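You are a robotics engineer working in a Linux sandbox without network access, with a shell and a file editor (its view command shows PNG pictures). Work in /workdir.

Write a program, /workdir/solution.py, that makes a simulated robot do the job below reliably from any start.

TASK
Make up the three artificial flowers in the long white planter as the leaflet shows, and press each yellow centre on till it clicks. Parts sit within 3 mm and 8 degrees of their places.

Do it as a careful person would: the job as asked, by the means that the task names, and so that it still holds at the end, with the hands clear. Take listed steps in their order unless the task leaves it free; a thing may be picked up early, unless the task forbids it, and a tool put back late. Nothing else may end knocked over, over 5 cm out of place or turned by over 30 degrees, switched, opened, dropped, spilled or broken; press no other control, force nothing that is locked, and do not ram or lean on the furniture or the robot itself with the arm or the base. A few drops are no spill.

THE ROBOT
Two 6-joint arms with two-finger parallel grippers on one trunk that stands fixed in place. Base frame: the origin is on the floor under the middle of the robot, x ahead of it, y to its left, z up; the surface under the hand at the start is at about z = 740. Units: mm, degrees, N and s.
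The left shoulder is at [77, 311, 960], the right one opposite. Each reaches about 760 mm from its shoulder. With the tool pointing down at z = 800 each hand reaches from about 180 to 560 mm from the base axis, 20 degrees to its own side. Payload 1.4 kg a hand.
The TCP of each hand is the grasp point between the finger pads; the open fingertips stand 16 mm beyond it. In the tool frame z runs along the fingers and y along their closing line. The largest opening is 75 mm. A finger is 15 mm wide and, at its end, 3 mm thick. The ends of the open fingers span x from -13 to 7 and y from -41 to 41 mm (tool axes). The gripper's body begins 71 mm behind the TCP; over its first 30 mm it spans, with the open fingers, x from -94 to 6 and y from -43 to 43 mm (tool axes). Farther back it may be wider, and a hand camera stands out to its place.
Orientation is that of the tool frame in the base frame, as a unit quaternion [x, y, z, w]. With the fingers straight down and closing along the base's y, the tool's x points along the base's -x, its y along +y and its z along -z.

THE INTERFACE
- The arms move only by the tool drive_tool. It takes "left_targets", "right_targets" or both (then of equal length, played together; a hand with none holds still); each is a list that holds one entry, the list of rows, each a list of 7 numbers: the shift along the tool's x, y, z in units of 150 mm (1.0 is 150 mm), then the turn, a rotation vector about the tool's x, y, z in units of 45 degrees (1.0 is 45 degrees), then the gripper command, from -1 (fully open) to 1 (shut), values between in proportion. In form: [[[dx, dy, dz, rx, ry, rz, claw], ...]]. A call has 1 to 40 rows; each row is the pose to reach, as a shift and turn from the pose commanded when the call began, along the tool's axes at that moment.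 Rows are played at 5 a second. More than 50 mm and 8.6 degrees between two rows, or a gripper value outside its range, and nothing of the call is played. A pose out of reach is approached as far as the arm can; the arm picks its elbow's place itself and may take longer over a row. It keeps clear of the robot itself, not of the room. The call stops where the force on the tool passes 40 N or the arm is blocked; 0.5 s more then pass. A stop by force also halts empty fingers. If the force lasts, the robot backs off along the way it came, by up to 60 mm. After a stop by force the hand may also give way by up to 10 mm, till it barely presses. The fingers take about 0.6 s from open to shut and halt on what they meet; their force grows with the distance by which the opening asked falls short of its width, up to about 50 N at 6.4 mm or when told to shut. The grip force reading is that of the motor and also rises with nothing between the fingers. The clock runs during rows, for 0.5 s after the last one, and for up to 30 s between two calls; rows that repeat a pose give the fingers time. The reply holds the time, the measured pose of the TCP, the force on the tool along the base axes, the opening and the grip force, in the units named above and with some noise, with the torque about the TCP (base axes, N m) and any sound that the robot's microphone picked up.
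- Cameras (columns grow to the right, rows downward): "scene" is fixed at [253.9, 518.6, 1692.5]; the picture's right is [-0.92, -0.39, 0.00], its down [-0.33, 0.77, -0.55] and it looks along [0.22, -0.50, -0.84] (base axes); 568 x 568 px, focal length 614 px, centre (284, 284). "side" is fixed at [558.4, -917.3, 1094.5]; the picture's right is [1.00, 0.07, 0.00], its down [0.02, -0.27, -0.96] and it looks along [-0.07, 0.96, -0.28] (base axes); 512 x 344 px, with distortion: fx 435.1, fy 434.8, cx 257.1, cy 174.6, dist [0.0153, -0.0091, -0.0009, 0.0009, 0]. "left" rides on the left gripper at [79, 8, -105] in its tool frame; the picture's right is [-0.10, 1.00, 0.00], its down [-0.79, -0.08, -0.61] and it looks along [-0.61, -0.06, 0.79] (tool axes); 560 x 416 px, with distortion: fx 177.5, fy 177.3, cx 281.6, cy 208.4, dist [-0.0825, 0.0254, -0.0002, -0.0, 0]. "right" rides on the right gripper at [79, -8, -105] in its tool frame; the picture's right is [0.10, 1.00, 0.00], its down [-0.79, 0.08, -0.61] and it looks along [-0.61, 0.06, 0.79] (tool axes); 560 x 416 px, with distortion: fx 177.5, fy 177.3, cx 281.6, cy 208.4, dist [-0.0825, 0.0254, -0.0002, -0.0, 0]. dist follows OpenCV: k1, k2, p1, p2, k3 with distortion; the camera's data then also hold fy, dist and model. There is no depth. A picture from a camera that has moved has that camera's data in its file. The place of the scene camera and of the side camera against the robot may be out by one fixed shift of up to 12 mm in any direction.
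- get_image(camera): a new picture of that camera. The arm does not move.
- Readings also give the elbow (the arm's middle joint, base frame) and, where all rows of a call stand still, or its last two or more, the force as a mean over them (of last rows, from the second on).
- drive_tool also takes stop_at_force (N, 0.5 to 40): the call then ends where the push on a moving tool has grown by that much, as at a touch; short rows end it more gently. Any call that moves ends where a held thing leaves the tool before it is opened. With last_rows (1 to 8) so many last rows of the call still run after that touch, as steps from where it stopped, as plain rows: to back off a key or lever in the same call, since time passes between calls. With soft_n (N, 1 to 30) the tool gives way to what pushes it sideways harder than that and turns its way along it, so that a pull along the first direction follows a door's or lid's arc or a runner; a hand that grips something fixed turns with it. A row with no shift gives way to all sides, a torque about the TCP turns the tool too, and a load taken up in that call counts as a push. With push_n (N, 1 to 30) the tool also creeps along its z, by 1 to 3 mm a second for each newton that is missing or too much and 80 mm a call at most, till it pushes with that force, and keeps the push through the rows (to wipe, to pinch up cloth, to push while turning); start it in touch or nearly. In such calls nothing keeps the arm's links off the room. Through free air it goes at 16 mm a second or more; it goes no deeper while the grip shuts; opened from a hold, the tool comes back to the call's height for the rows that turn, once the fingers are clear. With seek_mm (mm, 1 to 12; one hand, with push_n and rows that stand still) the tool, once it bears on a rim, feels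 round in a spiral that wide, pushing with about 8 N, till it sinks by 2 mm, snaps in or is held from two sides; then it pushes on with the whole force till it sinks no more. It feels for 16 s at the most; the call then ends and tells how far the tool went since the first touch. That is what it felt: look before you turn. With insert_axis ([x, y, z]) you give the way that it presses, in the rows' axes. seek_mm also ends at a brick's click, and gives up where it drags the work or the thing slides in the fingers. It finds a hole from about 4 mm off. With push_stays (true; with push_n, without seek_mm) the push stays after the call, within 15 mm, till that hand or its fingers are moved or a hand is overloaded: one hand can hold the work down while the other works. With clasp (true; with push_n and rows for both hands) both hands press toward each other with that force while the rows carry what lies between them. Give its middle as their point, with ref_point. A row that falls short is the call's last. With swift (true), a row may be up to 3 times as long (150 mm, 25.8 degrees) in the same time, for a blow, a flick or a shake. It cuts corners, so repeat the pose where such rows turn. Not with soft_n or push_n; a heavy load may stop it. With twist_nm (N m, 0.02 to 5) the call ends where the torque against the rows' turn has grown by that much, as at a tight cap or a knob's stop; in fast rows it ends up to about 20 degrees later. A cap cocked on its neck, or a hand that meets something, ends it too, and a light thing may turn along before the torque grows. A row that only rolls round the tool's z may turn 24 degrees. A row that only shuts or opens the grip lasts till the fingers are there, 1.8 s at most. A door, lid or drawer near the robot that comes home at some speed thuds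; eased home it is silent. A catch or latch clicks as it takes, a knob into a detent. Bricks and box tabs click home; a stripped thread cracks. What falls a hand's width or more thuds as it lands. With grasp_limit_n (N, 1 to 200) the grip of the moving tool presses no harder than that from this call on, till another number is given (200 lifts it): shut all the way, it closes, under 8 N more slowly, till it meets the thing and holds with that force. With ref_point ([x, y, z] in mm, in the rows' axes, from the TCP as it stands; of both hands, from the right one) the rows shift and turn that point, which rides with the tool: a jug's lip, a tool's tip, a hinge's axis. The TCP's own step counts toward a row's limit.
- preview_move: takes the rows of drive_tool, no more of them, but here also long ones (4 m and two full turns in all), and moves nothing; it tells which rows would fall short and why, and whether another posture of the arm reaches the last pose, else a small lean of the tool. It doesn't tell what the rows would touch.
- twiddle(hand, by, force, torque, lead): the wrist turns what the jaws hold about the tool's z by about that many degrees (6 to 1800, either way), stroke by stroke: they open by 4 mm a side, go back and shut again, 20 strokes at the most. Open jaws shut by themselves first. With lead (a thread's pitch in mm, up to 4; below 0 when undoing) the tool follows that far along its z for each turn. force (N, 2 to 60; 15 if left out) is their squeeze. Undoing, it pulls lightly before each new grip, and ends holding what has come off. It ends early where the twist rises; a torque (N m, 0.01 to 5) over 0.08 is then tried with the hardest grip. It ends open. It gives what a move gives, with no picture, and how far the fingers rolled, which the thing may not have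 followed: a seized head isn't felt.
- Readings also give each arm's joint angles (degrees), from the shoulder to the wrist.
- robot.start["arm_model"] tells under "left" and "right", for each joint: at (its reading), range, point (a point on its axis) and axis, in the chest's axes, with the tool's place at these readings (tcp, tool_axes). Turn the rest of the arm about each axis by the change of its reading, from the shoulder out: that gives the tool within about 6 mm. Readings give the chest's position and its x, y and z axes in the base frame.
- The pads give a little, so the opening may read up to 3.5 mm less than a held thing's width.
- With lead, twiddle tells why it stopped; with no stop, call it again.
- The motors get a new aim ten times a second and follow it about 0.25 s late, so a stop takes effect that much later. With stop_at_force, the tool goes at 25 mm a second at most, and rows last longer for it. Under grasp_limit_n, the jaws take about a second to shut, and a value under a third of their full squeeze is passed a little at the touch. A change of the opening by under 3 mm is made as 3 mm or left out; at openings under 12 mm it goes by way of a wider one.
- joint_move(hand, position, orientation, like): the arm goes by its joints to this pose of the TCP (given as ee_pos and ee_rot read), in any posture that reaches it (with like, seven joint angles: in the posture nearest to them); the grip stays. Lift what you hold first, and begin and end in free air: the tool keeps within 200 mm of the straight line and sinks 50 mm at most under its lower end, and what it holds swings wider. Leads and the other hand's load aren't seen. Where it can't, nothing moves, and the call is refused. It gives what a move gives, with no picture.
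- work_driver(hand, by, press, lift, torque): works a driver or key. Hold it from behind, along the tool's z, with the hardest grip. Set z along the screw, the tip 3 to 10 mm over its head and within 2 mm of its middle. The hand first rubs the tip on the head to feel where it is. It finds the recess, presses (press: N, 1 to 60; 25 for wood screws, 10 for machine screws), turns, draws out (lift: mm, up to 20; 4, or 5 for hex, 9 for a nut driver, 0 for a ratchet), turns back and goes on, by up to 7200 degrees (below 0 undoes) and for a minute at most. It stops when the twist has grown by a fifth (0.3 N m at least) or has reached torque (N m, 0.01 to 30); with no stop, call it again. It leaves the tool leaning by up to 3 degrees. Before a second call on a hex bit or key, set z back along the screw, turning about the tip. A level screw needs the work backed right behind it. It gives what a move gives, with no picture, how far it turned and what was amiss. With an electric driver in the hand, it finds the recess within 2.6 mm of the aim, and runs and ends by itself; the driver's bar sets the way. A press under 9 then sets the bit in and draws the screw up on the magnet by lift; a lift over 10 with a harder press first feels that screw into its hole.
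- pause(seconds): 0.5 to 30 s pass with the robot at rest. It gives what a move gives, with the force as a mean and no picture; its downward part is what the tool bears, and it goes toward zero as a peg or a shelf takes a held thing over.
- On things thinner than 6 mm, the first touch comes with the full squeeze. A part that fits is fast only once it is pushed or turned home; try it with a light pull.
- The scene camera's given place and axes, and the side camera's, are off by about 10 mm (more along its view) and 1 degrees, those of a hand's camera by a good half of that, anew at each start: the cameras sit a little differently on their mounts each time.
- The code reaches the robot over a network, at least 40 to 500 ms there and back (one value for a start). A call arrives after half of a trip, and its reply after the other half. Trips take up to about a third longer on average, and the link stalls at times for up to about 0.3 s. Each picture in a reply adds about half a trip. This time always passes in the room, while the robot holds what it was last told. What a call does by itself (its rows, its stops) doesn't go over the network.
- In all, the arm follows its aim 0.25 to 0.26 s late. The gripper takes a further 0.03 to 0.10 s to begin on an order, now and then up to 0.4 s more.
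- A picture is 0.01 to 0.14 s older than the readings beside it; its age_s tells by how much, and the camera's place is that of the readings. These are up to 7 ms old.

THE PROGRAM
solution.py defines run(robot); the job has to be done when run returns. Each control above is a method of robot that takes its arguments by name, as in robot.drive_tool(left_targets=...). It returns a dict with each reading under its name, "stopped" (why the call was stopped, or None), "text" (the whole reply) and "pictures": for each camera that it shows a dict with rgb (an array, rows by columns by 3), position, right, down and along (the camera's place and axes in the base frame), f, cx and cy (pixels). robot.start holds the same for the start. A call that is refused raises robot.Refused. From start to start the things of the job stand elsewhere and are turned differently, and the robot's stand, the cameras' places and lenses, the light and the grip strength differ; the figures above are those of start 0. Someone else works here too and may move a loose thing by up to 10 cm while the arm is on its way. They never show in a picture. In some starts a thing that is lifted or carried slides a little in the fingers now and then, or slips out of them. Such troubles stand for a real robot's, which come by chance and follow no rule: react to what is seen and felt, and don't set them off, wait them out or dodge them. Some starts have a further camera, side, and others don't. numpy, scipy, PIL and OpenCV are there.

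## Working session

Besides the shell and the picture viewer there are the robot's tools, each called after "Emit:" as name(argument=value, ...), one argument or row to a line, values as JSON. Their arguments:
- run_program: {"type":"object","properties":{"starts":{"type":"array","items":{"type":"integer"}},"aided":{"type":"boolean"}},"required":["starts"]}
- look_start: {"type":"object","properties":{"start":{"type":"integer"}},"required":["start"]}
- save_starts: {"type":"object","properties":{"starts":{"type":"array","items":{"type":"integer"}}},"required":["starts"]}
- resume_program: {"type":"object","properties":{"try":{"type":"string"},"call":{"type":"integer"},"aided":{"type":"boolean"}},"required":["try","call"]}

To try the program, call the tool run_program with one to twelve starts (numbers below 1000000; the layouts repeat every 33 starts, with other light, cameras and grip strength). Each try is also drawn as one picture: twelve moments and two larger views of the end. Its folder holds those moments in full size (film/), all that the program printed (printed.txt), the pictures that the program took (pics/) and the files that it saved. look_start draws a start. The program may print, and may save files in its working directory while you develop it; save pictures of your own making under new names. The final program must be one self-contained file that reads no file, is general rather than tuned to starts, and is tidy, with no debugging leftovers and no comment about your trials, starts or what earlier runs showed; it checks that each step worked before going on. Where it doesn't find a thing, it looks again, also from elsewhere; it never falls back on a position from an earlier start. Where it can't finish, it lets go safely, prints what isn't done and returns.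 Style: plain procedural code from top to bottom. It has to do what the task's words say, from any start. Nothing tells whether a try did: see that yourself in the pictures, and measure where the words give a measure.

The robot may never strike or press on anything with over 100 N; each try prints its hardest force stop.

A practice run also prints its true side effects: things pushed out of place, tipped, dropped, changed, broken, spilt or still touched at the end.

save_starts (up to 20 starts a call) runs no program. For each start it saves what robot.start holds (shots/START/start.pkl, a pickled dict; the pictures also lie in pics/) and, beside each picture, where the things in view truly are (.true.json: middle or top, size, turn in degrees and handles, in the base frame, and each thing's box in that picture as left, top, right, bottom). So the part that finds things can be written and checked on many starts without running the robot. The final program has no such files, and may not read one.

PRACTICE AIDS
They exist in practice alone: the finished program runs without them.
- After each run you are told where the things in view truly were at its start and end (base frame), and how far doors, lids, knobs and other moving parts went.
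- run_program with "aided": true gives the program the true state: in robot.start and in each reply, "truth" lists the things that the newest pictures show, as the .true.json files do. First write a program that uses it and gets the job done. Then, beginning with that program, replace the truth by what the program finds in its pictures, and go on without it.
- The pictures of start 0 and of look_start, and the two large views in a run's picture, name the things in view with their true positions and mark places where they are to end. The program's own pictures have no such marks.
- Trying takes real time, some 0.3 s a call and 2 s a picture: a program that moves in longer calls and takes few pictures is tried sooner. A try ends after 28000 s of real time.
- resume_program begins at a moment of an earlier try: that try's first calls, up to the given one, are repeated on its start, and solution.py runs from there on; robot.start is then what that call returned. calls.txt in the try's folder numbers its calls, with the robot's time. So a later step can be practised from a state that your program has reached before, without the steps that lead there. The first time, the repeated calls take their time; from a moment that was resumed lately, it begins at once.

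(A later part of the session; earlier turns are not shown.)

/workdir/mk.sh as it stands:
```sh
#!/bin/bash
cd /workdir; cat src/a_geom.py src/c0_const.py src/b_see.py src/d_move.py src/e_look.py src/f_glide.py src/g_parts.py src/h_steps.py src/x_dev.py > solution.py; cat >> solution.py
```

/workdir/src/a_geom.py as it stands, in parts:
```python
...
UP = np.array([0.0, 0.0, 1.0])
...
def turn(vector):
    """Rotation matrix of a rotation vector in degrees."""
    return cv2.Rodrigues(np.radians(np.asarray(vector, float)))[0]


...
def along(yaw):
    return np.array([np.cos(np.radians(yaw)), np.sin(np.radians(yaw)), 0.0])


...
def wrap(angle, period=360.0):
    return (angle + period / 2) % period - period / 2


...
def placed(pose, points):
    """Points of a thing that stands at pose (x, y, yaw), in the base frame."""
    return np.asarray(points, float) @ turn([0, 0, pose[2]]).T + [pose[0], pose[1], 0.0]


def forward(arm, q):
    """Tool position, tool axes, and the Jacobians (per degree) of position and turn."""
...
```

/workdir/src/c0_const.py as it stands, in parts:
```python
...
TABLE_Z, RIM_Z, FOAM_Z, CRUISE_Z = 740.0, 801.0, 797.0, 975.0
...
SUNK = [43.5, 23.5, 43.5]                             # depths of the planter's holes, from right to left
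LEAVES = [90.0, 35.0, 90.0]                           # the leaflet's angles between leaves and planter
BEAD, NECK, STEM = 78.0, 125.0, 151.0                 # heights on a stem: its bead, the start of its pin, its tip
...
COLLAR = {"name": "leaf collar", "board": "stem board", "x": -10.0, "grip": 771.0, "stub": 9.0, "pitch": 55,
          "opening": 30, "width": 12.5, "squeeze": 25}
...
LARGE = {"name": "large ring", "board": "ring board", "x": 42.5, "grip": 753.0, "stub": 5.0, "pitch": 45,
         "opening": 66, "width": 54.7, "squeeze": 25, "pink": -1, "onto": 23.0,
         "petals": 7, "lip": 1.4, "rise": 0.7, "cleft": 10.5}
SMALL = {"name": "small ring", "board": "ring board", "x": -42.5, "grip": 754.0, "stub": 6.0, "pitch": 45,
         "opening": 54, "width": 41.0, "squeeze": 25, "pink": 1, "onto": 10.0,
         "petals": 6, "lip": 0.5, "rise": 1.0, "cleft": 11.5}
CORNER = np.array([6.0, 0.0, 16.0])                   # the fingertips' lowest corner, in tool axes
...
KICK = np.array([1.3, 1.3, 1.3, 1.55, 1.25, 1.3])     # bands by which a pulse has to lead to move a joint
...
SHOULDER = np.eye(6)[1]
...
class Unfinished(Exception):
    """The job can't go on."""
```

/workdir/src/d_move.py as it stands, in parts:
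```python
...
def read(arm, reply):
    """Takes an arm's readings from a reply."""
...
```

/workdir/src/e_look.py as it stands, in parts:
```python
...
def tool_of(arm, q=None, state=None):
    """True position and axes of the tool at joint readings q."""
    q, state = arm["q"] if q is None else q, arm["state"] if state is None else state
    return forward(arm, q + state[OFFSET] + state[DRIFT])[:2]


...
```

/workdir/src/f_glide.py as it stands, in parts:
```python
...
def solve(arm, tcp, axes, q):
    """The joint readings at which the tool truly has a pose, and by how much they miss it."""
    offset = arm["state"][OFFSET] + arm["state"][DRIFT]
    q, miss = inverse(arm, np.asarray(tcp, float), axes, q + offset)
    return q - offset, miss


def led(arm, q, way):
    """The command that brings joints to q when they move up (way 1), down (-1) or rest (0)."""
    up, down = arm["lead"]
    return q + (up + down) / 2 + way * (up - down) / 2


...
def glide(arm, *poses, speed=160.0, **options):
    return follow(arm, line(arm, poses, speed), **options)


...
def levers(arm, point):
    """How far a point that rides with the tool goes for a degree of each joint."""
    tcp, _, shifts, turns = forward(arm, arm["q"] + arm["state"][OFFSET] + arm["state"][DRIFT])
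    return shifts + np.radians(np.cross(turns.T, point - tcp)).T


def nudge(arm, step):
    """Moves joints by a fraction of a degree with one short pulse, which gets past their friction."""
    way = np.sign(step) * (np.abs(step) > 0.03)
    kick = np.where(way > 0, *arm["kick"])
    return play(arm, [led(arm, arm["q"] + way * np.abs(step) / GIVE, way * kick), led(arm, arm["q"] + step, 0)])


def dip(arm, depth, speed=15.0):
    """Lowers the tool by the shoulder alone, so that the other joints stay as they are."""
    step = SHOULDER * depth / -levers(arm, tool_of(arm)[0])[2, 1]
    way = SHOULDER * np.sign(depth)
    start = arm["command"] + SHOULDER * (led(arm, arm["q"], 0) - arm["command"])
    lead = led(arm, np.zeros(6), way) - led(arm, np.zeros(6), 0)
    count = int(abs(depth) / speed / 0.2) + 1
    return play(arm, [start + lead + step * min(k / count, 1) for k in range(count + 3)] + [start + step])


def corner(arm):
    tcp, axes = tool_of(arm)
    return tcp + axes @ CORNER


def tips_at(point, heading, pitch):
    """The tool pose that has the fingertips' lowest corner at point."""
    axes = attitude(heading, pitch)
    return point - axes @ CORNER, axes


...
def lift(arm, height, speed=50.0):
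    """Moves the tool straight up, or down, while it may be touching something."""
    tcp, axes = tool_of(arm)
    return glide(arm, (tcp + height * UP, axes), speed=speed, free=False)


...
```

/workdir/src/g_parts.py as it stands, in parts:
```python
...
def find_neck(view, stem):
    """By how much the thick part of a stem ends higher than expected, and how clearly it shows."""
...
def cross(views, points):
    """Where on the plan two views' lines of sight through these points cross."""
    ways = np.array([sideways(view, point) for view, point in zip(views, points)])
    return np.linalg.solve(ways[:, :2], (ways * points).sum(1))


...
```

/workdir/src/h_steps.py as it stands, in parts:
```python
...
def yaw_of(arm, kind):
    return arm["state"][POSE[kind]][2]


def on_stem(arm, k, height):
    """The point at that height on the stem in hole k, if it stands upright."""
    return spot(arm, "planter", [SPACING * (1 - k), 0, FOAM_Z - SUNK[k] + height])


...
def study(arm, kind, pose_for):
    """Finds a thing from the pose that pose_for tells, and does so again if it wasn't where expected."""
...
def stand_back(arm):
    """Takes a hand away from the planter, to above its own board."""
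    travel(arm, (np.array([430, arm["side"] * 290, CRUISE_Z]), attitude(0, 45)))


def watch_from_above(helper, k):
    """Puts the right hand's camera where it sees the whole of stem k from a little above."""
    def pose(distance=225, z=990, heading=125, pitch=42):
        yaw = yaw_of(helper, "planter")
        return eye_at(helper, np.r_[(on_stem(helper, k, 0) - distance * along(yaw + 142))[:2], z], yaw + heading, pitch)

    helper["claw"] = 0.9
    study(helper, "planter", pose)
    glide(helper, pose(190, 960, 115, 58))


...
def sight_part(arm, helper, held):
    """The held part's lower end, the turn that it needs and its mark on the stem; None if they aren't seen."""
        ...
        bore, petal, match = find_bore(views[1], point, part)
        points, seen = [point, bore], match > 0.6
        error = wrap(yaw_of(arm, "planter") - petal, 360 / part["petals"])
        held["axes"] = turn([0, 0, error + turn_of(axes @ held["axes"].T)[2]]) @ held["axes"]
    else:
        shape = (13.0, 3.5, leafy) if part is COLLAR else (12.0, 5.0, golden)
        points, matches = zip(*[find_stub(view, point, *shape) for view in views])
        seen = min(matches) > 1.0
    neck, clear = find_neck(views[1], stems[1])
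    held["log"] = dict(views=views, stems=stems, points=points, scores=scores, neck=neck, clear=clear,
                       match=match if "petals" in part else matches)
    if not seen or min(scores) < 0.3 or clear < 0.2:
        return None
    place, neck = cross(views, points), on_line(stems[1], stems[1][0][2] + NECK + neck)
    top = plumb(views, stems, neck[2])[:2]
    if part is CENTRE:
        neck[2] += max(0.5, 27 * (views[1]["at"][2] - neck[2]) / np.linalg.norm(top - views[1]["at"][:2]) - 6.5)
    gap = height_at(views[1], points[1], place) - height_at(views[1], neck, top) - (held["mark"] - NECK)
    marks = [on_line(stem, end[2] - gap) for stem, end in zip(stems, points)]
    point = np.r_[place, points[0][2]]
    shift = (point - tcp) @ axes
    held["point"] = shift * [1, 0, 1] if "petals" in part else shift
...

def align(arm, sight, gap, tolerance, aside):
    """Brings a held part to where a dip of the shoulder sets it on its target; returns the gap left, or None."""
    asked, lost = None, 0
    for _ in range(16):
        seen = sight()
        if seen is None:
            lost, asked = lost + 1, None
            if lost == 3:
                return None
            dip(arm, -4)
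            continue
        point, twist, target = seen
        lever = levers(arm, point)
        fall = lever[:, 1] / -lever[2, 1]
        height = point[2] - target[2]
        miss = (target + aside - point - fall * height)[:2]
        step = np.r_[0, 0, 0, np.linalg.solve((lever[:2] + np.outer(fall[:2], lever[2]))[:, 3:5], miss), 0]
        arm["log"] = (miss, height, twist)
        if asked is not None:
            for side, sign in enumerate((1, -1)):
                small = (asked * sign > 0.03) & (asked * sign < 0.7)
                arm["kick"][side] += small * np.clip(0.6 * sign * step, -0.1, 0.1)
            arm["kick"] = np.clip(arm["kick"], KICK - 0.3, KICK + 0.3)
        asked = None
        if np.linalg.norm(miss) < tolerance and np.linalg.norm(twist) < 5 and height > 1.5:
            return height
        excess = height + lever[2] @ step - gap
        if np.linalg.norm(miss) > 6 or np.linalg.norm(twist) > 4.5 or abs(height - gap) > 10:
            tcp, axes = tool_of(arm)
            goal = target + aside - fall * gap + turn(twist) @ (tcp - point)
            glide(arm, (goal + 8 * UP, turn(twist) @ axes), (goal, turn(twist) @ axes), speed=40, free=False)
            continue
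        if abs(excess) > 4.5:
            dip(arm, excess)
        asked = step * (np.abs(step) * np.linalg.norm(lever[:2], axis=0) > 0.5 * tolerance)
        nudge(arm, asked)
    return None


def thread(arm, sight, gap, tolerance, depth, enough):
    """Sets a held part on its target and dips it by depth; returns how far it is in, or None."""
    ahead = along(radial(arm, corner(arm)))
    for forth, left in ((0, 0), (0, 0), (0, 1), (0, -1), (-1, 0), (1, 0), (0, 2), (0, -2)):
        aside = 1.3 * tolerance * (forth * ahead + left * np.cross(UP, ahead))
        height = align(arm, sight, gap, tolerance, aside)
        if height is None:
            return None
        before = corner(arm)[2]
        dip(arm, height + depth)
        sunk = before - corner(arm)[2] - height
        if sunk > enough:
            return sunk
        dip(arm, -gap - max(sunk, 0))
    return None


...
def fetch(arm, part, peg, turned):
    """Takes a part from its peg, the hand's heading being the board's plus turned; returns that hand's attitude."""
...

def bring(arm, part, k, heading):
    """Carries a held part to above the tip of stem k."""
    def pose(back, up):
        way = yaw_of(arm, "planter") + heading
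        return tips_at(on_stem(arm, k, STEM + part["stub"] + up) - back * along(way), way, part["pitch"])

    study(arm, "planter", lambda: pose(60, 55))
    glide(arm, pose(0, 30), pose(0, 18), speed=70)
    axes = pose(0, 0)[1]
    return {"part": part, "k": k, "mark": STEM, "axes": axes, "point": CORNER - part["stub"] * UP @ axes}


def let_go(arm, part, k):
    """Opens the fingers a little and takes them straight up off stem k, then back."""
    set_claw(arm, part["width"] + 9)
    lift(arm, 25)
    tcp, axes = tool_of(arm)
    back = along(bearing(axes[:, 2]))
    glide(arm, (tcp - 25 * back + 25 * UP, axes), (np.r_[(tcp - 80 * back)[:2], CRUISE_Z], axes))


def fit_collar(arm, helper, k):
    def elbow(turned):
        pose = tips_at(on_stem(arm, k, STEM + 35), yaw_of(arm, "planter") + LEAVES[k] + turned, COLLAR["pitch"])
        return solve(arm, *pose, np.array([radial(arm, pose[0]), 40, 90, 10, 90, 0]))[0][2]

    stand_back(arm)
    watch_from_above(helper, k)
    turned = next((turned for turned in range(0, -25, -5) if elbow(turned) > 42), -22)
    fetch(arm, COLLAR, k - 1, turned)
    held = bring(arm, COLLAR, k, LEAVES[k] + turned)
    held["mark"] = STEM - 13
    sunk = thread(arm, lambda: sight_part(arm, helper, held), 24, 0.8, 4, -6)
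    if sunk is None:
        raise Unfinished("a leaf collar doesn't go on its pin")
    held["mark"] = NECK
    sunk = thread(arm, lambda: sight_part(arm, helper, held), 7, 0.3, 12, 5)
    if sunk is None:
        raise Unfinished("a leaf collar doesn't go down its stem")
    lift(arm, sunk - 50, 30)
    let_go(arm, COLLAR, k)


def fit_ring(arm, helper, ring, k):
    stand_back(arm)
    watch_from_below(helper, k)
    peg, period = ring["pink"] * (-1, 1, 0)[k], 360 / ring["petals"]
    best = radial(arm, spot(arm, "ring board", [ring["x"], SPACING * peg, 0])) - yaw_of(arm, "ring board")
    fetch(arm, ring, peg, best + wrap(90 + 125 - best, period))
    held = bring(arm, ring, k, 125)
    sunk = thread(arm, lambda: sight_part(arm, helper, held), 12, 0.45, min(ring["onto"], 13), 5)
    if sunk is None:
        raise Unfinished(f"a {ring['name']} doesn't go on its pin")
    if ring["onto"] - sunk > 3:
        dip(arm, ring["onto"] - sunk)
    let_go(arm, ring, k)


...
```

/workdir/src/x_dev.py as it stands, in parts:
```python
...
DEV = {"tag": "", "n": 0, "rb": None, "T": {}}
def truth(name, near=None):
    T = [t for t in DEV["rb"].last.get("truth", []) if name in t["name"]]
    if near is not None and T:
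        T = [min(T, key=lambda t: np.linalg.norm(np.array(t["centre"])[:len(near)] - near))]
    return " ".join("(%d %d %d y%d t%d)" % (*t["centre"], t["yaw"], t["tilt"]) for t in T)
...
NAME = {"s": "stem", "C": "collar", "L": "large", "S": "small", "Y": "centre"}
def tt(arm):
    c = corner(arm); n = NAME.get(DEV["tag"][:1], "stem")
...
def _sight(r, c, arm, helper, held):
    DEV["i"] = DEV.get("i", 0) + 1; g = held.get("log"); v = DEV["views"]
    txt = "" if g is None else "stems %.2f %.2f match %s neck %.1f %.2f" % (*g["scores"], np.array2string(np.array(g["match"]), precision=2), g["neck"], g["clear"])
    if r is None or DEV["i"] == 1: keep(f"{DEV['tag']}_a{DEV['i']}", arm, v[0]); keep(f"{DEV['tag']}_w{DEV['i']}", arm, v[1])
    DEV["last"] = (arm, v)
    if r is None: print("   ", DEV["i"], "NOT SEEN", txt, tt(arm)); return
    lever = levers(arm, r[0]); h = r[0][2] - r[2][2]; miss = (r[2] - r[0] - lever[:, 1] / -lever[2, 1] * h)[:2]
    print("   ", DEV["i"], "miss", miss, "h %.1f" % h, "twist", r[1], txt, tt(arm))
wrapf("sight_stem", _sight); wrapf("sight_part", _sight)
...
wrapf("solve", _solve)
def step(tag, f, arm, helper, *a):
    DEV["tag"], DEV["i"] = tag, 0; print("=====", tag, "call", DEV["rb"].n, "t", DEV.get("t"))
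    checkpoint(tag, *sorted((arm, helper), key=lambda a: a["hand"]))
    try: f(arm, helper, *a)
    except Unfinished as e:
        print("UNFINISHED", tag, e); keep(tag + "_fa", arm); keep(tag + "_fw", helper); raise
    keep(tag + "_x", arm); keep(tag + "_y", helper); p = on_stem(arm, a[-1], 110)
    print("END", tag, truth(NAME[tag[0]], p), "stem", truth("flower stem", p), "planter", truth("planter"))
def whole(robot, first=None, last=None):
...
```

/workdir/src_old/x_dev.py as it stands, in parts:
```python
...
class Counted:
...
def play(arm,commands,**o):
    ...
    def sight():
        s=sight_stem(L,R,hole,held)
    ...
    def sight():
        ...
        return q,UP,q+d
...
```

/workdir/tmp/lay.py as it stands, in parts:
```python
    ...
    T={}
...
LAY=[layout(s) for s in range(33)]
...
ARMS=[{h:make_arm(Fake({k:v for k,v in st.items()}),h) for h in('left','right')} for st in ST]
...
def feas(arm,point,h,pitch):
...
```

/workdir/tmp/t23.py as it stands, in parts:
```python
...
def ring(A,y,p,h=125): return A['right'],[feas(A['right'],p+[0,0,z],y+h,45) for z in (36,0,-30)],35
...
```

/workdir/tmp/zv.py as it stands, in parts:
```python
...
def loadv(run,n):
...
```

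Emit:
run_program(
  starts=[0],
  aided=true,
)

```text
start 0: the program ran to its end; ended at 20 s after 137 calls; force stops 0; side effects: none; picture: runs/028_start0/film.png
truly, at the start (base frame, mm): flower planter middle [531.0, -54.0, 770.0], turned -84.0 degrees; flower stem middle [647.0, 336.0, 819.0], turned 60.0 degrees; leaf collar middle [587.0, 371.0, 772.0], turned -30.0 degrees; large petal ring middle [570.0, -323.0, 756.0], turned 93.0 degrees; small petal ring middle [489.0, -398.0, 757.0], turned 93.0 degrees; flower stem middle [612.0, 275.0, 819.0], turned 60.0 degrees; leaf collar middle [551.0, 310.0, 772.0], turned -30.0 degrees; large petal ring middle [574.0, -393.0, 756.0], turned 93.0 degrees; small petal ring middle [482.0, -258.0, 757.0], turned 93.0 degrees; flower stem middle [576.0, 215.0, 819.0], turned 60.0 degrees; leaf collar middle [516.0, 250.0, 772.0], turned -30.0 degrees; large petal ring middle [567.0, -253.0, 756.0], turned 93.0 degrees; small petal ring middle [485.0, -328.0, 757.0], turned 93.0 degrees; flower centre middle [528.0, 405.0, 770.0], turned 60.0 degrees; flower centre middle [493.0, 345.0, 770.0], turned 60.0 degrees; flower centre middle [457.0, 285.0, 770.0], turned 60.0 degrees
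truly, at the end (base frame, mm): flower planter middle [531.0, -54.0, 770.0], turned -84.0 degrees; flower stem middle [647.0, 336.0, 819.0], turned 60.0 degrees; leaf collar middle [587.0, 371.0, 772.0], turned -30.0 degrees; large petal ring middle [570.0, -323.0, 756.0], turned 93.0 degrees; small petal ring middle [489.0, -398.0, 757.0], turned 93.0 degrees; flower stem middle [612.0, 275.0, 819.0], turned 60.0 degrees; leaf collar middle [551.0, 310.0, 772.0], turned -30.0 degrees; large petal ring middle [574.0, -393.0, 756.0], turned 93.0 degrees; small petal ring middle [482.0, -258.0, 757.0], turned 93.0 degrees; flower stem middle [576.0, 215.0, 819.0], turned 60.0 degrees; leaf collar middle [516.0, 250.0, 772.0], turned -30.0 degrees; large petal ring middle [567.0, -253.0, 756.0], turned 93.0 degrees; small petal ring middle [485.0, -328.0, 757.0], turned 93.0 degrees; flower centre middle [528.0, 405.0, 770.0], turned 60.0 degrees; flower centre middle [493.0, 345.0, 770.0], turned 60.0 degrees; flower centre middle [457.0, 285.0, 770.0], turned 60.0 degrees
```

```bash
cd /workdir; cut -c1-400 runs/028_start0/out.txt
```

```text
left hand would fall short: row 4 (row 4: the arm would meet the other arm; short by 71.0 mm and 0.0 degrees; another posture of the arm reaches the last pose)
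-90 2 now collar [['24', '39', '-13'], ['68', '79', '29']] centre ['89', '47']
-90 2 h100 collar [['26', '42', '31'], ['71', '81', '73']] centre ['92', '95']
-90 2 h100 d210 collar [['41', '52', '26'], ['85', '96', '72']] centre ['105', '105']
-90 2 w152 h110 collar [['51', '61', '49'], ['94', '105', '87']] centre ['>110', '104']
-105 0 now collar [['24', '34', '-12'], ['67', '79', '30']] centre ['82', '41']
-105 0 h100 collar [['29', '38', '33'], ['71', '83', '66']] centre ['87', '92']
-105 0 h100 d210 collar [['42', '53', '29'], ['87', '97', '72']] centre ['100', '99']
-105 0 w152 h110 collar [['l4:is stretched:58.0', 'l4:is stretched:45.0', '49'], ['l4:is stretched:24.0', 'l4:is stretched:9.0', '78']] centre ['l4:is stretched:15.0', '100']
-90 0 now ring [['>110', '>110'], ['>110', '>110']]
-90 0 t15 ring [['>110', '102'], ['>110', '95']]
-90 0 d190 ring [['>110', '>110'], ['>110', '>110']]
-90 1 now ring [['>110', '90'], ['>110', '84']]
-90 1 t15 ring [['>110', '68'], ['>110', '61']]
-90 1 d190 ring [['>110', '>110'], ['>110', '104']]
-90 2 now ring [['>110', '>110'], ['>110', '>110']]
-90 2 t15 ring [['>110', '101'], ['>110', '95']]
-90 2 d190 ring [['>110', '>110'], ['>110', '>110']]
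-108 0 now ring [['>110', '>110'], ['>110', '>110']]
-108 0 t15 ring [['>110', '102'], ['>110', '96']]
-108 0 d190 ring [['>110', '>110'], ['>110', '>110']]
-108 2 now ring [['>110', '102'], ['>110', '96']]
-108 2 t15 ring [['>110', '89'], ['>110', '79']]
-108 2 d190 ring [['>110', '>110'], ['>110', '>110']]
-80 1 now ring [['>110', '88'], ['>110', '81']]
-80 1 t15 ring [['>110', '69'], ['>110', '64']]
-80 1 d190 ring [['>110', '>110'], ['>110', '101']]
```

```bash
cd /workdir; ls runs/025_start0 | grep -v pkl; ls runs/025_start0/pics | tail -4; cat runs/025_start0/printed.txt | tail -5 | cut -c1-300; nproc; free -g | head -2; df -h . | tail -1; python - <<'E'
import sys; sys.path.insert(0,'tmp')
from lay import *
np.set_printoptions(precision=0)
for t in (-15,-20,-25):
    print(t,np.sort([feas(A['left'],placed(l['planter'],[70,0,FOAM_Z-SUNK[0]+STEM+39]),l['planter'][2]+90+t,58)[0][2] for A,l in zip(ARMS,LAY)])[:12])
v=loadv('025_start0/','S0_fw')
for t in v['truth']: print(t['name'],t['centre'],t['yaw'],t['tilt'])
E
```

```text
calls.txt
film
film.png
out.txt
pics
printed.txt
solution.py
529_right.json
529_right.png
530_left.json
530_left.png
2
               total        used        free      shared  buff/cache   available
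Mem:               3           0           3           0           0           3
/dev/vda        252G  3.0G   79G   4% /
-15 [26. 28. 34. 35. 37. 39. 40. 47. 47. 52. 53. 53.]
-20 [39. 39. 44. 44. 46. 46. 48. 53. 53. 57. 58. 58.]
-25 [46. 46. 50. 50. 50. 52. 53. 58. 58. 60. 61. 62.]
flower planter [531.0, -54.0, 770.0] -84.0 0
flower stem [525.0, 16.0, 829.0] 29.0 0
leaf collar [524.0, 16.0, 839.0] 6.0 0
large petal ring [524.0, 17.0, 887.0] 120.0 0
small petal ring [489.0, -396.0, 757.0] 96.0 0
flower stem [531.0, -56.0, 850.0] 26.0 3
leaf collar [531.0, -57.0, 859.0] -50.0 3
large petal ring [531.0, -59.0, 907.0] 125.0 3
small petal ring [482.0, -256.0, 757.0] 93.0 0
flower stem [538.0, -123.0, 829.0] 34.0 0
leaf collar [538.0, -123.0, 839.0] 7.0 0
large petal ring [537.0, -123.0, 887.0] 122.0 0
small petal ring [485.0, -327.0, 757.0] 93.0 0
flower centre [528.0, 405.0, 770.0] 60.0 0
flower centre [493.0, 345.0, 770.0] 60.0 0
flower centre [458.0, 285.0, 770.0] 60.0 0
```

```bash
cd /workdir; cp -r src src_025; python - <<'E'
import re
def sub(f,a,b):
    s=open('src/'+f).read(); assert s.count(a)==1,(f,a,s.count(a)); open('src/'+f,'w').write(s.replace(a,b))
s=open('src/f_glide.py').read()
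i,j=s.index('def dip('),s.index('def corner(')
s=s[:i]+'''def dip(arm, depth, speed=15.0):
    """Lowers the tool by the shoulder alone, so that the other joints stay as they are."""
    def command(angle, way):
        return np.where(SHOULDER, led(arm, angle, way), arm["command"])

    lever, way = -levers(arm, corner(arm))[2, 1], np.sign(depth)
    angles = np.linspace(0, depth / lever, int(abs(depth) / speed / 0.2) + 2) + arm["q"][1]
    play(arm, [command(angle, way) for angle in (*angles, angles[-1])])
    short = (angles[-1] - arm["q"][1]) * way * lever
    if short > 2.5:
        play(arm, [command(angles[-1] + way * min(short, 7) / lever * share, way) for share in (0.5, 1, 1)])
    play(arm, [command(arm["q"][1], 0)])


'''+s[j:]
open('src/f_glide.py','w').write(s)
sub('h_steps.py','def pose(distance=225, z=990, heading=125, pitch=42):','def pose(distance=225, z=990, heading=122, pitch=42):')
sub('h_steps.py','along(yaw + 142)','along(yaw + 148)')
sub('h_steps.py','glide(helper, pose(190, 960, 115, 58))','glide(helper, pose(190, 960, 109, 58))')
sub('h_steps.py','''    neck, clear = find_neck(views[1], stems[1])
''','''    neck, clear = held.get("neck") or find_neck(views[1], stems[1])
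''')
sub('h_steps.py','''    place, neck = cross(views, points)''','''    if held["mark"] > NECK and clear > 0.35:
        held["neck"] = neck, clear
    place, neck = cross(views, points)''')
s=open('src/h_steps.py').read()
i,j=s.index('def align('),s.index('def thread(')
s=s[:i]+'''def align(arm, sight, gap, tolerance, aside):
    """Brings a held part to where a dip of the shoulder sets it on its target; returns the gap left, or None."""
    asked, lost = None, 0
    for _ in range(16):
        seen = sight()
        if seen is None:
            lost, asked = lost + 1, None
            if lost == 3:
                return None
            dip(arm, -6)
            continue
        point, twist, target = seen
        lever = levers(arm, point)
        fall, nod = lever[:, 1] / -lever[2, 1], forward(arm, arm["q"])[3][:, 1] / -lever[2, 1]
        height = point[2] - target[2]
        miss = (target + aside - point - fall * height)[:2]
        step = np.r_[0, 0, 0, np.linalg.solve((lever[:2] + np.outer(fall[:2], lever[2]))[:, 3:5], miss), 0]
        askew = np.linalg.norm(twist - nod * height)
        arm["log"] = (miss, height, twist)
        if asked is not None:
            for side, sign in enumerate((1, -1)):
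                small = (asked * sign > 0.03) & (asked * sign < 0.7)
                arm["kick"][side] += small * np.clip(0.6 * sign * step, -0.1, 0.1)
            arm["kick"] = np.clip(arm["kick"], KICK - 0.3, KICK + 0.3)
        asked = None
        if np.linalg.norm(miss) < tolerance and askew < 5 and height > 1.5:
            return height
        if np.linalg.norm(miss) > 6 or askew > 4.5 or abs(height - gap) > 16:
            tcp, axes = tool_of(arm)
            spin = turn(twist - nod * gap)
            goal = target + aside - fall * gap + spin @ (tcp - point)
            glide(arm, (goal + 8 * UP, spin @ axes), (goal, spin @ axes), speed=40, free=False)
            continue
        excess = height + lever[2] @ step - gap
        if not -4.5 < excess < 7:
            dip(arm, excess)
        asked = step * (np.abs(step) * np.linalg.norm(lever[:2], axis=0) > 0.5 * tolerance)
        nudge(arm, asked)
    return None


'''+s[j:]
i,j=s.index('def bring('),s.index('def let_go(')
s=s[:i]+'''def bring(arm, part, k, heading):
    """Carries a held part to above the tip of stem k."""
    def pose(back, up, raised=2.5):
        way = yaw_of(arm, "planter") + heading
        point = on_stem(arm, k, STEM + part["stub"] + up) - back * along(way)
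        return tips_at(point, way, part["pitch"] + raised)

    study(arm, "planter", lambda: pose(60, 55))
    glide(arm, pose(0, 30), pose(0, 16), speed=70)
    axes = pose(0, 0, 0)[1]
    return {"part": part, "k": k, "mark": STEM, "axes": axes, "point": CORNER - part["stub"] * UP @ axes}


'''+s[j:]
i,j=s.index('def fit_collar('),s.index('def fit_ring(')
s=s[:i]+'''def fit_collar(arm, helper, k):
    turned = (-22, 0, -18)[k]
    stand_back(arm)
    watch_from_above(helper, k)
    fetch(arm, COLLAR, k - 1, turned)
    held = bring(arm, COLLAR, k, LEAVES[k] + turned)
    held["mark"] = STEM - 13
    sunk = thread(arm, lambda: sight_part(arm, helper, held), 24, 0.8, 2, -6)
    if sunk is None:
        raise Unfinished("a leaf collar doesn't go on its pin")
    held["mark"] = NECK
    sunk = thread(arm, lambda: sight_part(arm, helper, held), 10, 0.45, 12, 5)
    if sunk is None:
        raise Unfinished("a leaf collar doesn't go down its stem")
    lift(arm, sunk - 50, 30)
    let_go(arm, COLLAR, k)


'''+s[j:]
open('src/h_steps.py','w').write(s)
sub('h_steps.py','best + wrap(90 + 125 - best, period))\n    held = bring(arm, ring, k, 125)','best + wrap(90 + ring["heading"] - best, period))\n    held = bring(arm, ring, k, ring["heading"])')
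sub('c0_const.py','"width": 54.7, "squeeze": 25,','"width": 54.7, "squeeze": 25, "heading": 125,')
sub('c0_const.py','"opening": 54, "width": 41.0, "squeeze": 25,','"opening": 52, "width": 37.6, "squeeze": 25, "heading": 120,')
sub('x_dev.py','''    print("END", tag, truth(NAME[tag[0]], p), "stem", truth("flower stem", p), "planter", truth("planter"))''','''    print("END", tag, "t", DEV.get("t"), score(a[-1]))''')
sub('x_dev.py','def step(tag','''def score(k):
    T = DEV["rb"].last.get("truth", []); P = [t for t in T if "planter" in t["name"]]
    if not P: return "?"
    y = P[0]["yaw"]; c = placed([*P[0]["centre"][:2], y], [70 * (1 - k), 0, 20 * (k == 1)]); out = []
    for n, z, yaw, per in (("stem", 829, 0, 0), ("collar", 839, LEAVES[k], 180), ("large", 887, 0, 360 / 7), ("small", 897, 0, 60), ("centre", 906, 0, 0)):
        for t in T:
            d = np.array(t["centre"]) - c - [0, 0, z]
            if n in t["name"] and np.hypot(*d[:2]) < 30: out.append("%s(%.0f %.0f %.0f%s t%d)" % (n[:2], *(d + 1e-3), " y%.0f" % wrap(t["yaw"] - y - yaw, per) if per else "", t["tilt"]))
    return " ".join(out).replace("-0 ", "0 ").replace("-0)", "0)") + " P(%d %d y%d)" % (*P[0]["centre"][:2], y)
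def step(tag''')
sub('x_dev.py','''print("   ", DEV["i"], "miss", miss, "h %.1f" % h, "twist", r[1], txt, tt(arm))''','''print("   ", DEV["i"], "miss", miss, "h %.1f" % h, "twist", r[1], txt, tt(arm).split(" stem")[0])''')
E
./mk.sh <<'E'
def run(robot): whole(robot)
E
python -c "import solution"
```

```text
(no output)
```

Emit:
run_program(
  starts=[1,14,31,2,5,9],
  aided=true,
)

```text
start 1: the program ran to its end; ended at 605 s after 448 calls; force stops 0; side effects: fl inner0 is still touched; picture: runs/029_start1/film.png
truly, at the start (base frame, mm): flower planter middle [546.0, -64.0, 770.0], turned -92.0 degrees; flower stem middle [611.0, 405.0, 819.0], turned 99.0 degrees; leaf collar middle [541.0, 394.0, 772.0], turned 9.0 degrees; large petal ring middle [585.0, -323.0, 756.0], turned 87.0 degrees; small petal ring middle [495.0, -389.0, 757.0], turned 87.0 degrees; flower stem middle [621.0, 335.0, 819.0], turned 99.0 degrees; leaf collar middle [552.0, 324.0, 772.0], turned 9.0 degrees; large petal ring middle [580.0, -393.0, 756.0], turned 87.0 degrees; small petal ring middle [504.0, -249.0, 757.0], turned 87.0 degrees; flower stem middle [632.0, 266.0, 819.0], turned 99.0 degrees; leaf collar middle [563.0, 255.0, 772.0], turned 9.0 degrees; large petal ring middle [589.0, -253.0, 756.0], turned 87.0 degrees; small petal ring middle [500.0, -319.0, 757.0], turned 87.0 degrees; flower centre middle [474.0, 383.0, 770.0], turned 99.0 degrees; flower centre middle [485.0, 314.0, 770.0], turned 99.0 degrees; flower centre middle [496.0, 245.0, 770.0], turned 99.0 degrees
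truly, at the end (base frame, mm): flower planter middle [546.0, -64.0, 770.0], turned -92.0 degrees; flower stem middle [549.0, 6.0, 829.0], turned 58.0 degrees; leaf collar middle [549.0, 6.0, 839.0], turned 3.0 degrees; large petal ring middle [548.0, 6.0, 887.0], turned 115.0 degrees; small petal ring middle [551.0, -134.0, 945.0], turned 147.0 degrees; flower stem middle [546.0, -67.0, 850.0], turned 60.0 degrees; leaf collar middle [546.0, -67.0, 859.0], turned -56.0 degrees; large petal ring middle [546.0, -69.0, 907.0], turned 121.0 degrees; small petal ring middle [503.0, -250.0, 757.0], turned 86.0 degrees; flower stem middle [545.0, -134.0, 829.0], turned 56.0 degrees; leaf collar middle [544.0, -134.0, 839.0], turned -1.0 degrees; large petal ring middle [544.0, -133.0, 887.0], turned 115.0 degrees; small petal ring middle [498.0, -319.0, 757.0], turned 86.0 degrees; flower centre middle [474.0, 383.0, 770.0], turned 99.0 degrees; flower leaflet middle [798.0, -77.0, 873.0], turned -90.0 degrees; petal board middle [543.0, -323.0, 748.0], turned -94.0 degrees

start 14: the program ran to its end; ended at 596 s after 447 calls; force stops 0; side effects: fl inner0 is still touched; picture: runs/029_start14/film.png
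truly, at the start (base frame, mm): flower planter middle [544.0, -54.0, 770.0], turned -91.0 degrees; flower stem middle [661.0, 371.0, 819.0], turned 80.0 degrees; leaf collar middle [592.0, 383.0, 772.0], turned -10.0 degrees; large petal ring middle [557.0, -324.0, 756.0], turned 111.0 degrees; small petal ring middle [503.0, -421.0, 757.0], turned 111.0 degrees; flower stem middle [649.0, 302.0, 819.0], turned 80.0 degrees; leaf collar middle [580.0, 314.0, 772.0], turned -10.0 degrees; large petal ring middle [582.0, -389.0, 756.0], turned 111.0 degrees; small petal ring middle [453.0, -290.0, 757.0], turned 111.0 degrees; flower stem middle [636.0, 233.0, 819.0], turned 80.0 degrees; leaf collar middle [567.0, 245.0, 772.0], turned -10.0 degrees; large petal ring middle [532.0, -259.0, 756.0], turned 111.0 degrees; small petal ring middle [478.0, -355.0, 757.0], turned 111.0 degrees; flower centre middle [525.0, 395.0, 770.0], turned 80.0 degrees; flower centre middle [513.0, 326.0, 770.0], turned 80.0 degrees; flower centre middle [501.0, 258.0, 770.0], turned 80.0 degrees
truly, at the end (base frame, mm): flower planter middle [544.0, -54.0, 770.0], turned -91.0 degrees; flower stem middle [546.0, 16.0, 829.0], turned 44.0 degrees; leaf collar middle [545.0, 16.0, 839.0], turned 3.0 degrees; large petal ring middle [545.0, 16.0, 887.0], turned 168.0 degrees; small petal ring middle [549.0, -125.0, 936.0], turned 147.0 degrees; flower stem middle [544.0, -58.0, 850.0], turned 43.0 degrees; leaf collar middle [543.0, -58.0, 859.0], turned -54.0 degrees; large petal ring middle [543.0, -61.0, 907.0], turned 173.0 degrees; small petal ring middle [452.0, -283.0, 757.0], turned 112.0 degrees; flower stem middle [543.0, -124.0, 829.0], turned 44.0 degrees; leaf collar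 middle [543.0, -124.0, 839.0], turned -1.0 degrees; large petal ring middle [542.0, -124.0, 887.0], turned 166.0 degrees; small petal ring middle [478.0, -349.0, 757.0], turned 112.0 degrees; flower centre middle [525.0, 396.0, 770.0], turned 80.0 degrees; flower centre middle [513.0, 327.0, 770.0], turned 80.0 degrees; flower centre middle [500.0, 258.0, 770.0], turned 80.0 degrees

start 31: the program ran to its end; ended at 384 s after 284 calls; force stops 0; side effects: none; picture: runs/029_start31/film.png
truly, at the start (base frame, mm): flower planter middle [555.0, -40.0, 770.0], turned -110.0 degrees; flower stem middle [620.0, 396.0, 819.0], turned 97.0 degrees; leaf collar middle [551.0, 387.0, 772.0], turned 7.0 degrees; large petal ring middle [562.0, -325.0, 756.0], turned 96.0 degrees; small petal ring middle [485.0, -404.0, 757.0], turned 96.0 degrees; flower stem middle [629.0, 326.0, 819.0], turned 97.0 degrees; leaf collar middle [559.0, 318.0, 772.0], turned 7.0 degrees; large petal ring middle [569.0, -394.0, 756.0], turned 96.0 degrees; small petal ring middle [470.0, -265.0, 757.0], turned 96.0 degrees; flower stem middle [637.0, 257.0, 819.0], turned 97.0 degrees; leaf collar middle [568.0, 248.0, 772.0], turned 7.0 degrees; large petal ring middle [554.0, -255.0, 756.0], turned 96.0 degrees; small petal ring middle [477.0, -335.0, 757.0], turned 96.0 degrees; flower centre middle [483.0, 379.0, 770.0], turned 97.0 degrees; flower centre middle [492.0, 310.0, 770.0], turned 97.0 degrees; flower centre middle [500.0, 240.0, 770.0], turned 97.0 degrees
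truly, at the end (base frame, mm): flower planter middle [555.0, -40.0, 770.0], turned -110.0 degrees; flower stem middle [579.0, 26.0, 829.0], turned 60.0 degrees; leaf collar middle [579.0, 26.0, 839.0], turned -17.0 degrees; large petal ring middle [562.0, -329.0, 756.0], turned 96.0 degrees; small petal ring middle [485.0, -407.0, 757.0], turned 96.0 degrees; flower stem middle [555.0, -40.0, 849.0], turned 62.0 degrees; leaf collar middle [555.0, -40.0, 859.0], turned -75.0 degrees; large petal ring middle [569.0, -398.0, 756.0], turned 96.0 degrees; small petal ring middle [471.0, -268.0, 757.0], turned 96.0 degrees; flower stem middle [531.0, -106.0, 829.0], turned 59.0 degrees; leaf collar middle [530.0, -106.0, 839.0], turned -16.0 degrees; large petal ring middle [556.0, -260.0, 756.0], turned 96.0 degrees; small petal ring middle [478.0, -337.0, 757.0], turned 96.0 degrees; flower centre middle [500.0, 240.0, 770.0], turned 97.0 degrees; petal board middle [523.0, -334.0, 748.0], turned -85.0 degrees; flower leaflet middle [818.0, -57.0, 873.0], turned -96.0 degrees

start 2: the program ran to its end; ended at 383 s after 255 calls; force stops 0; side effects: fl outer2 is still touched; picture: runs/029_start2/film.png
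truly, at the start (base frame, mm): flower planter middle [533.0, -47.0, 770.0], turned -100.0 degrees; flower stem middle [608.0, 382.0, 819.0], turned 113.0 degrees; leaf collar middle [543.0, 354.0, 772.0], turned 23.0 degrees; large petal ring middle [549.0, -321.0, 756.0], turned 96.0 degrees; small petal ring middle [472.0, -400.0, 757.0], turned 96.0 degrees; flower stem middle [635.0, 317.0, 819.0], turned 113.0 degrees; leaf collar middle [570.0, 290.0, 772.0], turned 23.0 degrees; large petal ring middle [556.0, -391.0, 756.0], turned 96.0 degrees; small petal ring middle [458.0, -261.0, 757.0], turned 96.0 degrees; flower stem middle [662.0, 252.0, 819.0], turned 113.0 degrees; leaf collar middle [597.0, 225.0, 772.0], turned 23.0 degrees; large petal ring middle [542.0, -251.0, 756.0], turned 96.0 degrees; small petal ring middle [465.0, -330.0, 757.0], turned 96.0 degrees; flower centre middle [480.0, 328.0, 770.0], turned 113.0 degrees; flower centre middle [508.0, 263.0, 770.0], turned 113.0 degrees; flower centre middle [535.0, 199.0, 770.0], turned 113.0 degrees
truly, at the end (base frame, mm): flower planter middle [533.0, -47.0, 770.0], turned -100.0 degrees; flower stem middle [546.0, 21.0, 829.0], turned 69.0 degrees; leaf collar middle [546.0, 22.0, 839.0], turned -5.0 degrees; large petal ring middle [550.0, -323.0, 756.0], turned 95.0 degrees; small petal ring middle [472.0, -401.0, 757.0], turned 95.0 degrees; flower stem middle [534.0, -47.0, 849.0], turned 73.0 degrees; leaf collar middle [533.0, -47.0, 859.0], turned -66.0 degrees; large petal ring middle [556.0, -393.0, 756.0], turned 95.0 degrees; small petal ring middle [458.0, -261.0, 757.0], turned 95.0 degrees; flower stem middle [522.0, -117.0, 829.0], turned 73.0 degrees; leaf collar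 middle [522.0, -116.0, 839.0], turned -9.0 degrees; large petal ring middle [529.0, -117.0, 941.0], turned 106.0 degrees; small petal ring middle [465.0, -331.0, 757.0], turned 95.0 degrees; flower centre middle [479.0, 332.0, 770.0], turned 113.0 degrees; flower centre middle [506.0, 268.0, 770.0], turned 113.0 degrees; flower centre middle [533.0, 203.0, 770.0], turned 113.0 degrees

start 5: the program ran to its end; ended at 625 s after 461 calls; force stops 0; side effects: fl inner0 is still touched; picture: runs/029_start5/film.png
truly, at the start (base frame, mm): flower planter middle [537.0, -59.0, 770.0], turned -81.0 degrees; flower stem middle [624.0, 357.0, 819.0], turned 97.0 degrees; leaf collar middle [555.0, 348.0, 772.0], turned 7.0 degrees; large petal ring middle [585.0, -309.0, 756.0], turned 90.0 degrees; small petal ring middle [500.0, -380.0, 757.0], turned 90.0 degrees; flower stem middle [633.0, 288.0, 819.0], turned 97.0 degrees; leaf collar middle [564.0, 278.0, 772.0], turned 7.0 degrees; large petal ring middle [585.0, -379.0, 756.0], turned 90.0 degrees; small petal ring middle [500.0, -240.0, 757.0], turned 90.0 degrees; flower stem middle [642.0, 218.0, 819.0], turned 97.0 degrees; leaf collar middle [573.0, 209.0, 772.0], turned 7.0 degrees; large petal ring middle [585.0, -239.0, 756.0], turned 90.0 degrees; small petal ring middle [500.0, -310.0, 757.0], turned 90.0 degrees; flower centre middle [487.0, 339.0, 770.0], turned 97.0 degrees; flower centre middle [496.0, 270.0, 770.0], turned 97.0 degrees; flower centre middle [505.0, 200.0, 770.0], turned 97.0 degrees
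truly, at the end (base frame, mm): flower planter middle [538.0, -59.0, 770.0], turned -81.0 degrees; flower stem middle [527.0, 10.0, 829.0], turned 69.0 degrees; leaf collar middle [527.0, 10.0, 839.0], turned 10.0 degrees; large petal ring middle [527.0, 11.0, 887.0], turned 125.0 degrees; small petal ring middle [554.0, -127.0, 945.0], turned 156.0 degrees; flower stem middle [536.0, -61.0, 850.0], turned 63.0 degrees; leaf collar middle [535.0, -61.0, 859.0], turned -46.0 degrees; large petal ring middle [533.0, -62.0, 907.0], turned 130.0 degrees; small petal ring middle [501.0, -238.0, 757.0], turned 90.0 degrees; flower stem middle [548.0, -128.0, 829.0], turned 68.0 degrees; leaf collar middle [548.0, -128.0, 839.0], turned 9.0 degrees; large petal ring middle [547.0, -127.0, 887.0], turned 125.0 degrees; small petal ring middle [501.0, -308.0, 757.0], turned 90.0 degrees; flower centre middle [487.0, 339.0, 770.0], turned 97.0 degrees; flower centre middle [496.0, 270.0, 770.0], turned 97.0 degrees; flower centre middle [505.0, 200.0, 770.0], turned 97.0 degrees

start 9: the program ran to its end; ended at 268 s after 182 calls; force stops 0; side effects: fl leaves1 is still touched; picture: runs/029_start9/film.png
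truly, at the start (base frame, mm): flower planter middle [520.0, -57.0, 770.0], turned -92.0 degrees; flower stem middle [623.0, 348.0, 819.0], turned 79.0 degrees; leaf collar middle [554.0, 361.0, 772.0], turned -11.0 degrees; large petal ring middle [576.0, -317.0, 756.0], turned 93.0 degrees; small petal ring middle [494.0, -391.0, 757.0], turned 93.0 degrees; flower stem middle [610.0, 279.0, 819.0], turned 79.0 degrees; leaf collar middle [541.0, 292.0, 772.0], turned -11.0 degrees; large petal ring middle [579.0, -387.0, 756.0], turned 93.0 degrees; small petal ring middle [488.0, -251.0, 757.0], turned 93.0 degrees; flower stem middle [597.0, 211.0, 819.0], turned 79.0 degrees; leaf collar middle [528.0, 223.0, 772.0], turned -11.0 degrees; large petal ring middle [573.0, -247.0, 756.0], turned 93.0 degrees; small petal ring middle [491.0, -321.0, 757.0], turned 93.0 degrees; flower centre middle [488.0, 374.0, 770.0], turned 79.0 degrees; flower centre middle [475.0, 305.0, 770.0], turned 79.0 degrees; flower centre middle [461.0, 236.0, 770.0], turned 79.0 degrees
truly, at the end (base frame, mm): flower planter middle [520.0, -58.0, 770.0], turned -91.0 degrees; flower stem middle [522.0, 12.0, 829.0], turned 44.0 degrees; leaf collar middle [554.0, 360.0, 772.0], turned -11.0 degrees; large petal ring middle [576.0, -317.0, 756.0], turned 93.0 degrees; small petal ring middle [494.0, -391.0, 757.0], turned 93.0 degrees; flower stem middle [520.0, -58.0, 849.0], turned 44.0 degrees; leaf collar middle [526.0, -66.0, 960.0], turned -56.0 degrees; large petal ring middle [579.0, -387.0, 756.0], turned 93.0 degrees; small petal ring middle [488.0, -251.0, 757.0], turned 93.0 degrees; flower stem middle [519.0, -128.0, 829.0], turned 48.0 degrees; leaf collar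 middle [519.0, -128.0, 839.0], turned -1.0 degrees; large petal ring middle [573.0, -247.0, 756.0], turned 93.0 degrees; small petal ring middle [491.0, -321.0, 757.0], turned 93.0 degrees; petal board middle [536.0, -319.0, 748.0], turned -87.0 degrees; flower leaflet middle [814.0, -73.0, 873.0], turned -82.0 degrees; stem board middle [551.0, 290.0, 755.0], turned -101.0 degrees
```

```bash
cd /workdir; cat > tmp/sum.sh <<'E'
for d in /workdir/runs/$1_start*; do echo "## $d"; grep -E "^END|UNFIN|PRESS|MISS|!!|THREAD|Trace|Error" $d/out.txt | python3 -c "
import sys,re
th=''
for l in sys.stdin:
    l=l.rstrip()
    m=re.match(r'\s+THREAD \S+ (\S+) sights (\d+)',l)
    if m: th+=' [%s/%s]'%(m[1][:4],m[2]); continue
    if l.startswith('END'):
        t=l.split(); l=' '.join([t[1],t[3]]+t[4:]); l=re.sub(r' P\(.*','',l) if t[1]!='Y2' else l
    print(l[:170]+th); th=''
"; done
E
bash tmp/sum.sh 029
```

```text
## /workdir/runs/029_start1
s0 62.4 st(1 0 0 t0) [11.1/4]
s1 106.0 st(0 0 0 t0) [9.21/6]
s2 142.2 st(0 0 0 t0) [7.35/1]
C0 211.1 st(1 0 0 t0) co(0 0 0 y0 t0) [2.51/3] [9.26/8]
C1 282.9 st(0 0 0 t0) co(0 0 0 y1 t0) [3.24/7] [10.9/11]
C2 340.8 st(1 -1 0 t0) co(1 0 0 y4 t0) [1.44/2] [10.5/5]
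L0 407.1 st(1 0 0 t0) co(0 0 0 y1 t0) la(0 1 0 y1 t0) [12.9/8]
L1 469.4 st(0 0 0 t0) co(0 0 0 y1 t0) la(-1 0 0 y9 t0) [11.8/8]
L2 558.0 st(1 0 0 t0) co(1 0 0 y5 t0) la(0 0 0 y1 t0) [13.0/11]
UNFINISHED S0 a small ring doesn't go on its pin [None/3]
## /workdir/runs/029_start14
s0 64.8 st(0 0 0 t0) [9.08/11]
s1 100.8 st(-1 0 0 t0) [10.3/2]
s2 146.0 st(0 -1 0 t0) [8.20/5]
C0 210.8 st(0 -1 0 t0) co(0 0 0 y0 t0) [-0.4/3] [11.4/8]
C1 271.3 st(0 0 0 t0) co(0 0 0 y2 t0) [-0.2/3] [11.0/5]
C2 327.9 st(0 -1 0 t0) co(0 0 0 y4 t0) [1.13/3] [10.3/6]
L0 412.4 st(0 0 0 t0) co(0 0 0 y0 t0) la(-1 0 0 y0 t0) [13.4/12]
L1 500.9 st(0 -1 0 t0) co(0 0 0 y2 t0) la(-1 -1 0 y5 t0) [12.3/4]
L2 552.8 st(1 0 0 t0) co(0 0 0 y4 t0) la(0 0 0 y2 t0) [13.4/3]
UNFINISHED S0 a small ring doesn't go on its pin [None/3]
## /workdir/runs/029_start2
s0 63.9 st(1 0 0 t0) [8.72/4]
s1 110.4 st(0 0 0 t0) [14.4/6]
s2 151.8 st(1 -1 0 t0) [12.5/3]
C0 212.9 st(1 -1 0 t0) co(1 0 0 y1 t0) [1.53/2] [11.1/5]
C1 278.3 st(0 0 0 t0) co(0 0 0 y-1 t0) [0.21/3] [9.09/5]
C2 336.8 st(1 -1 0 t0) co(1 0 0 y5 t0) [0.24/2] [10.9/4]
UNFINISHED L0 a large ring doesn't go on its pin [None/3]
## /workdir/runs/029_start31
s0 54.3 st(-1 0 0 t0) [10.0/3]
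s1 93.8 st(0 0 0 t0) [10.3/4]
s2 148.7 st(0 0 0 t0) [10.2/14]
C0 203.4 st(0 0 0 t0) co(-1 0 0 y4 t0) [-0.3/2] [12.7/4]
C1 266.2 st(0 0 0 t0) co(0 0 0 y0 t0) [-1.3/3] [16.1/6]
C2 321.4 st(0 0 0 t0) co(0 0 0 y3 t0) [-1.0/3] [10.0/5]
UNFINISHED L0 a large ring can't be taken from its peg
## /workdir/runs/029_start5
s0 81.6 st(0 0 0 t0) [7.09/14]
s1 133.5 st(-1 1 0 t0) [7.70/7]
s2 173.8 st(0 0 0 t0) [9.86/3]
C0 239.7 st(-1 0 0 t0) co(-2 0 0 y0 t0) [-1.2/5] [8.28/8]
C1 309.2 st(0 0 0 t0) co(0 0 0 y0 t0) [-0.2/4] [8.98/8]
C2 376.6 st(0 0 0 t0) co(0 0 0 y1 t0) [3.49/3] [11.6/8]
L0 435.8 st(-1 0 0 t0) co(-1 0 0 y0 t0) la(-2 1 0 y0 t0) [11.9/5]
L1 494.9 st(0 0 0 t0) co(0 0 0 y0 t0) la(-1 0 0 y6 t0) [11.6/4]
L2 575.8 st(0 0 0 t0) co(0 0 0 y1 t0) la(0 1 0 y0 t0) [12.2/13]
UNFINISHED S0 a small ring doesn't go on its pin [None/3]
## /workdir/runs/029_start9
s0 64.6 st(0 0 0 t0) [11.5/5]
s1 103.2 st(0 0 0 t0) [7.88/2]
s2 154.8 st(1 0 0 t0) [9.76/8]
C0 220.7 st(0 0 0 t0) co(0 0 0 y0 t0) [2.88/3] [9.04/5]
UNFINISHED C1 a leaf collar doesn't go on its pin [None/3]
```

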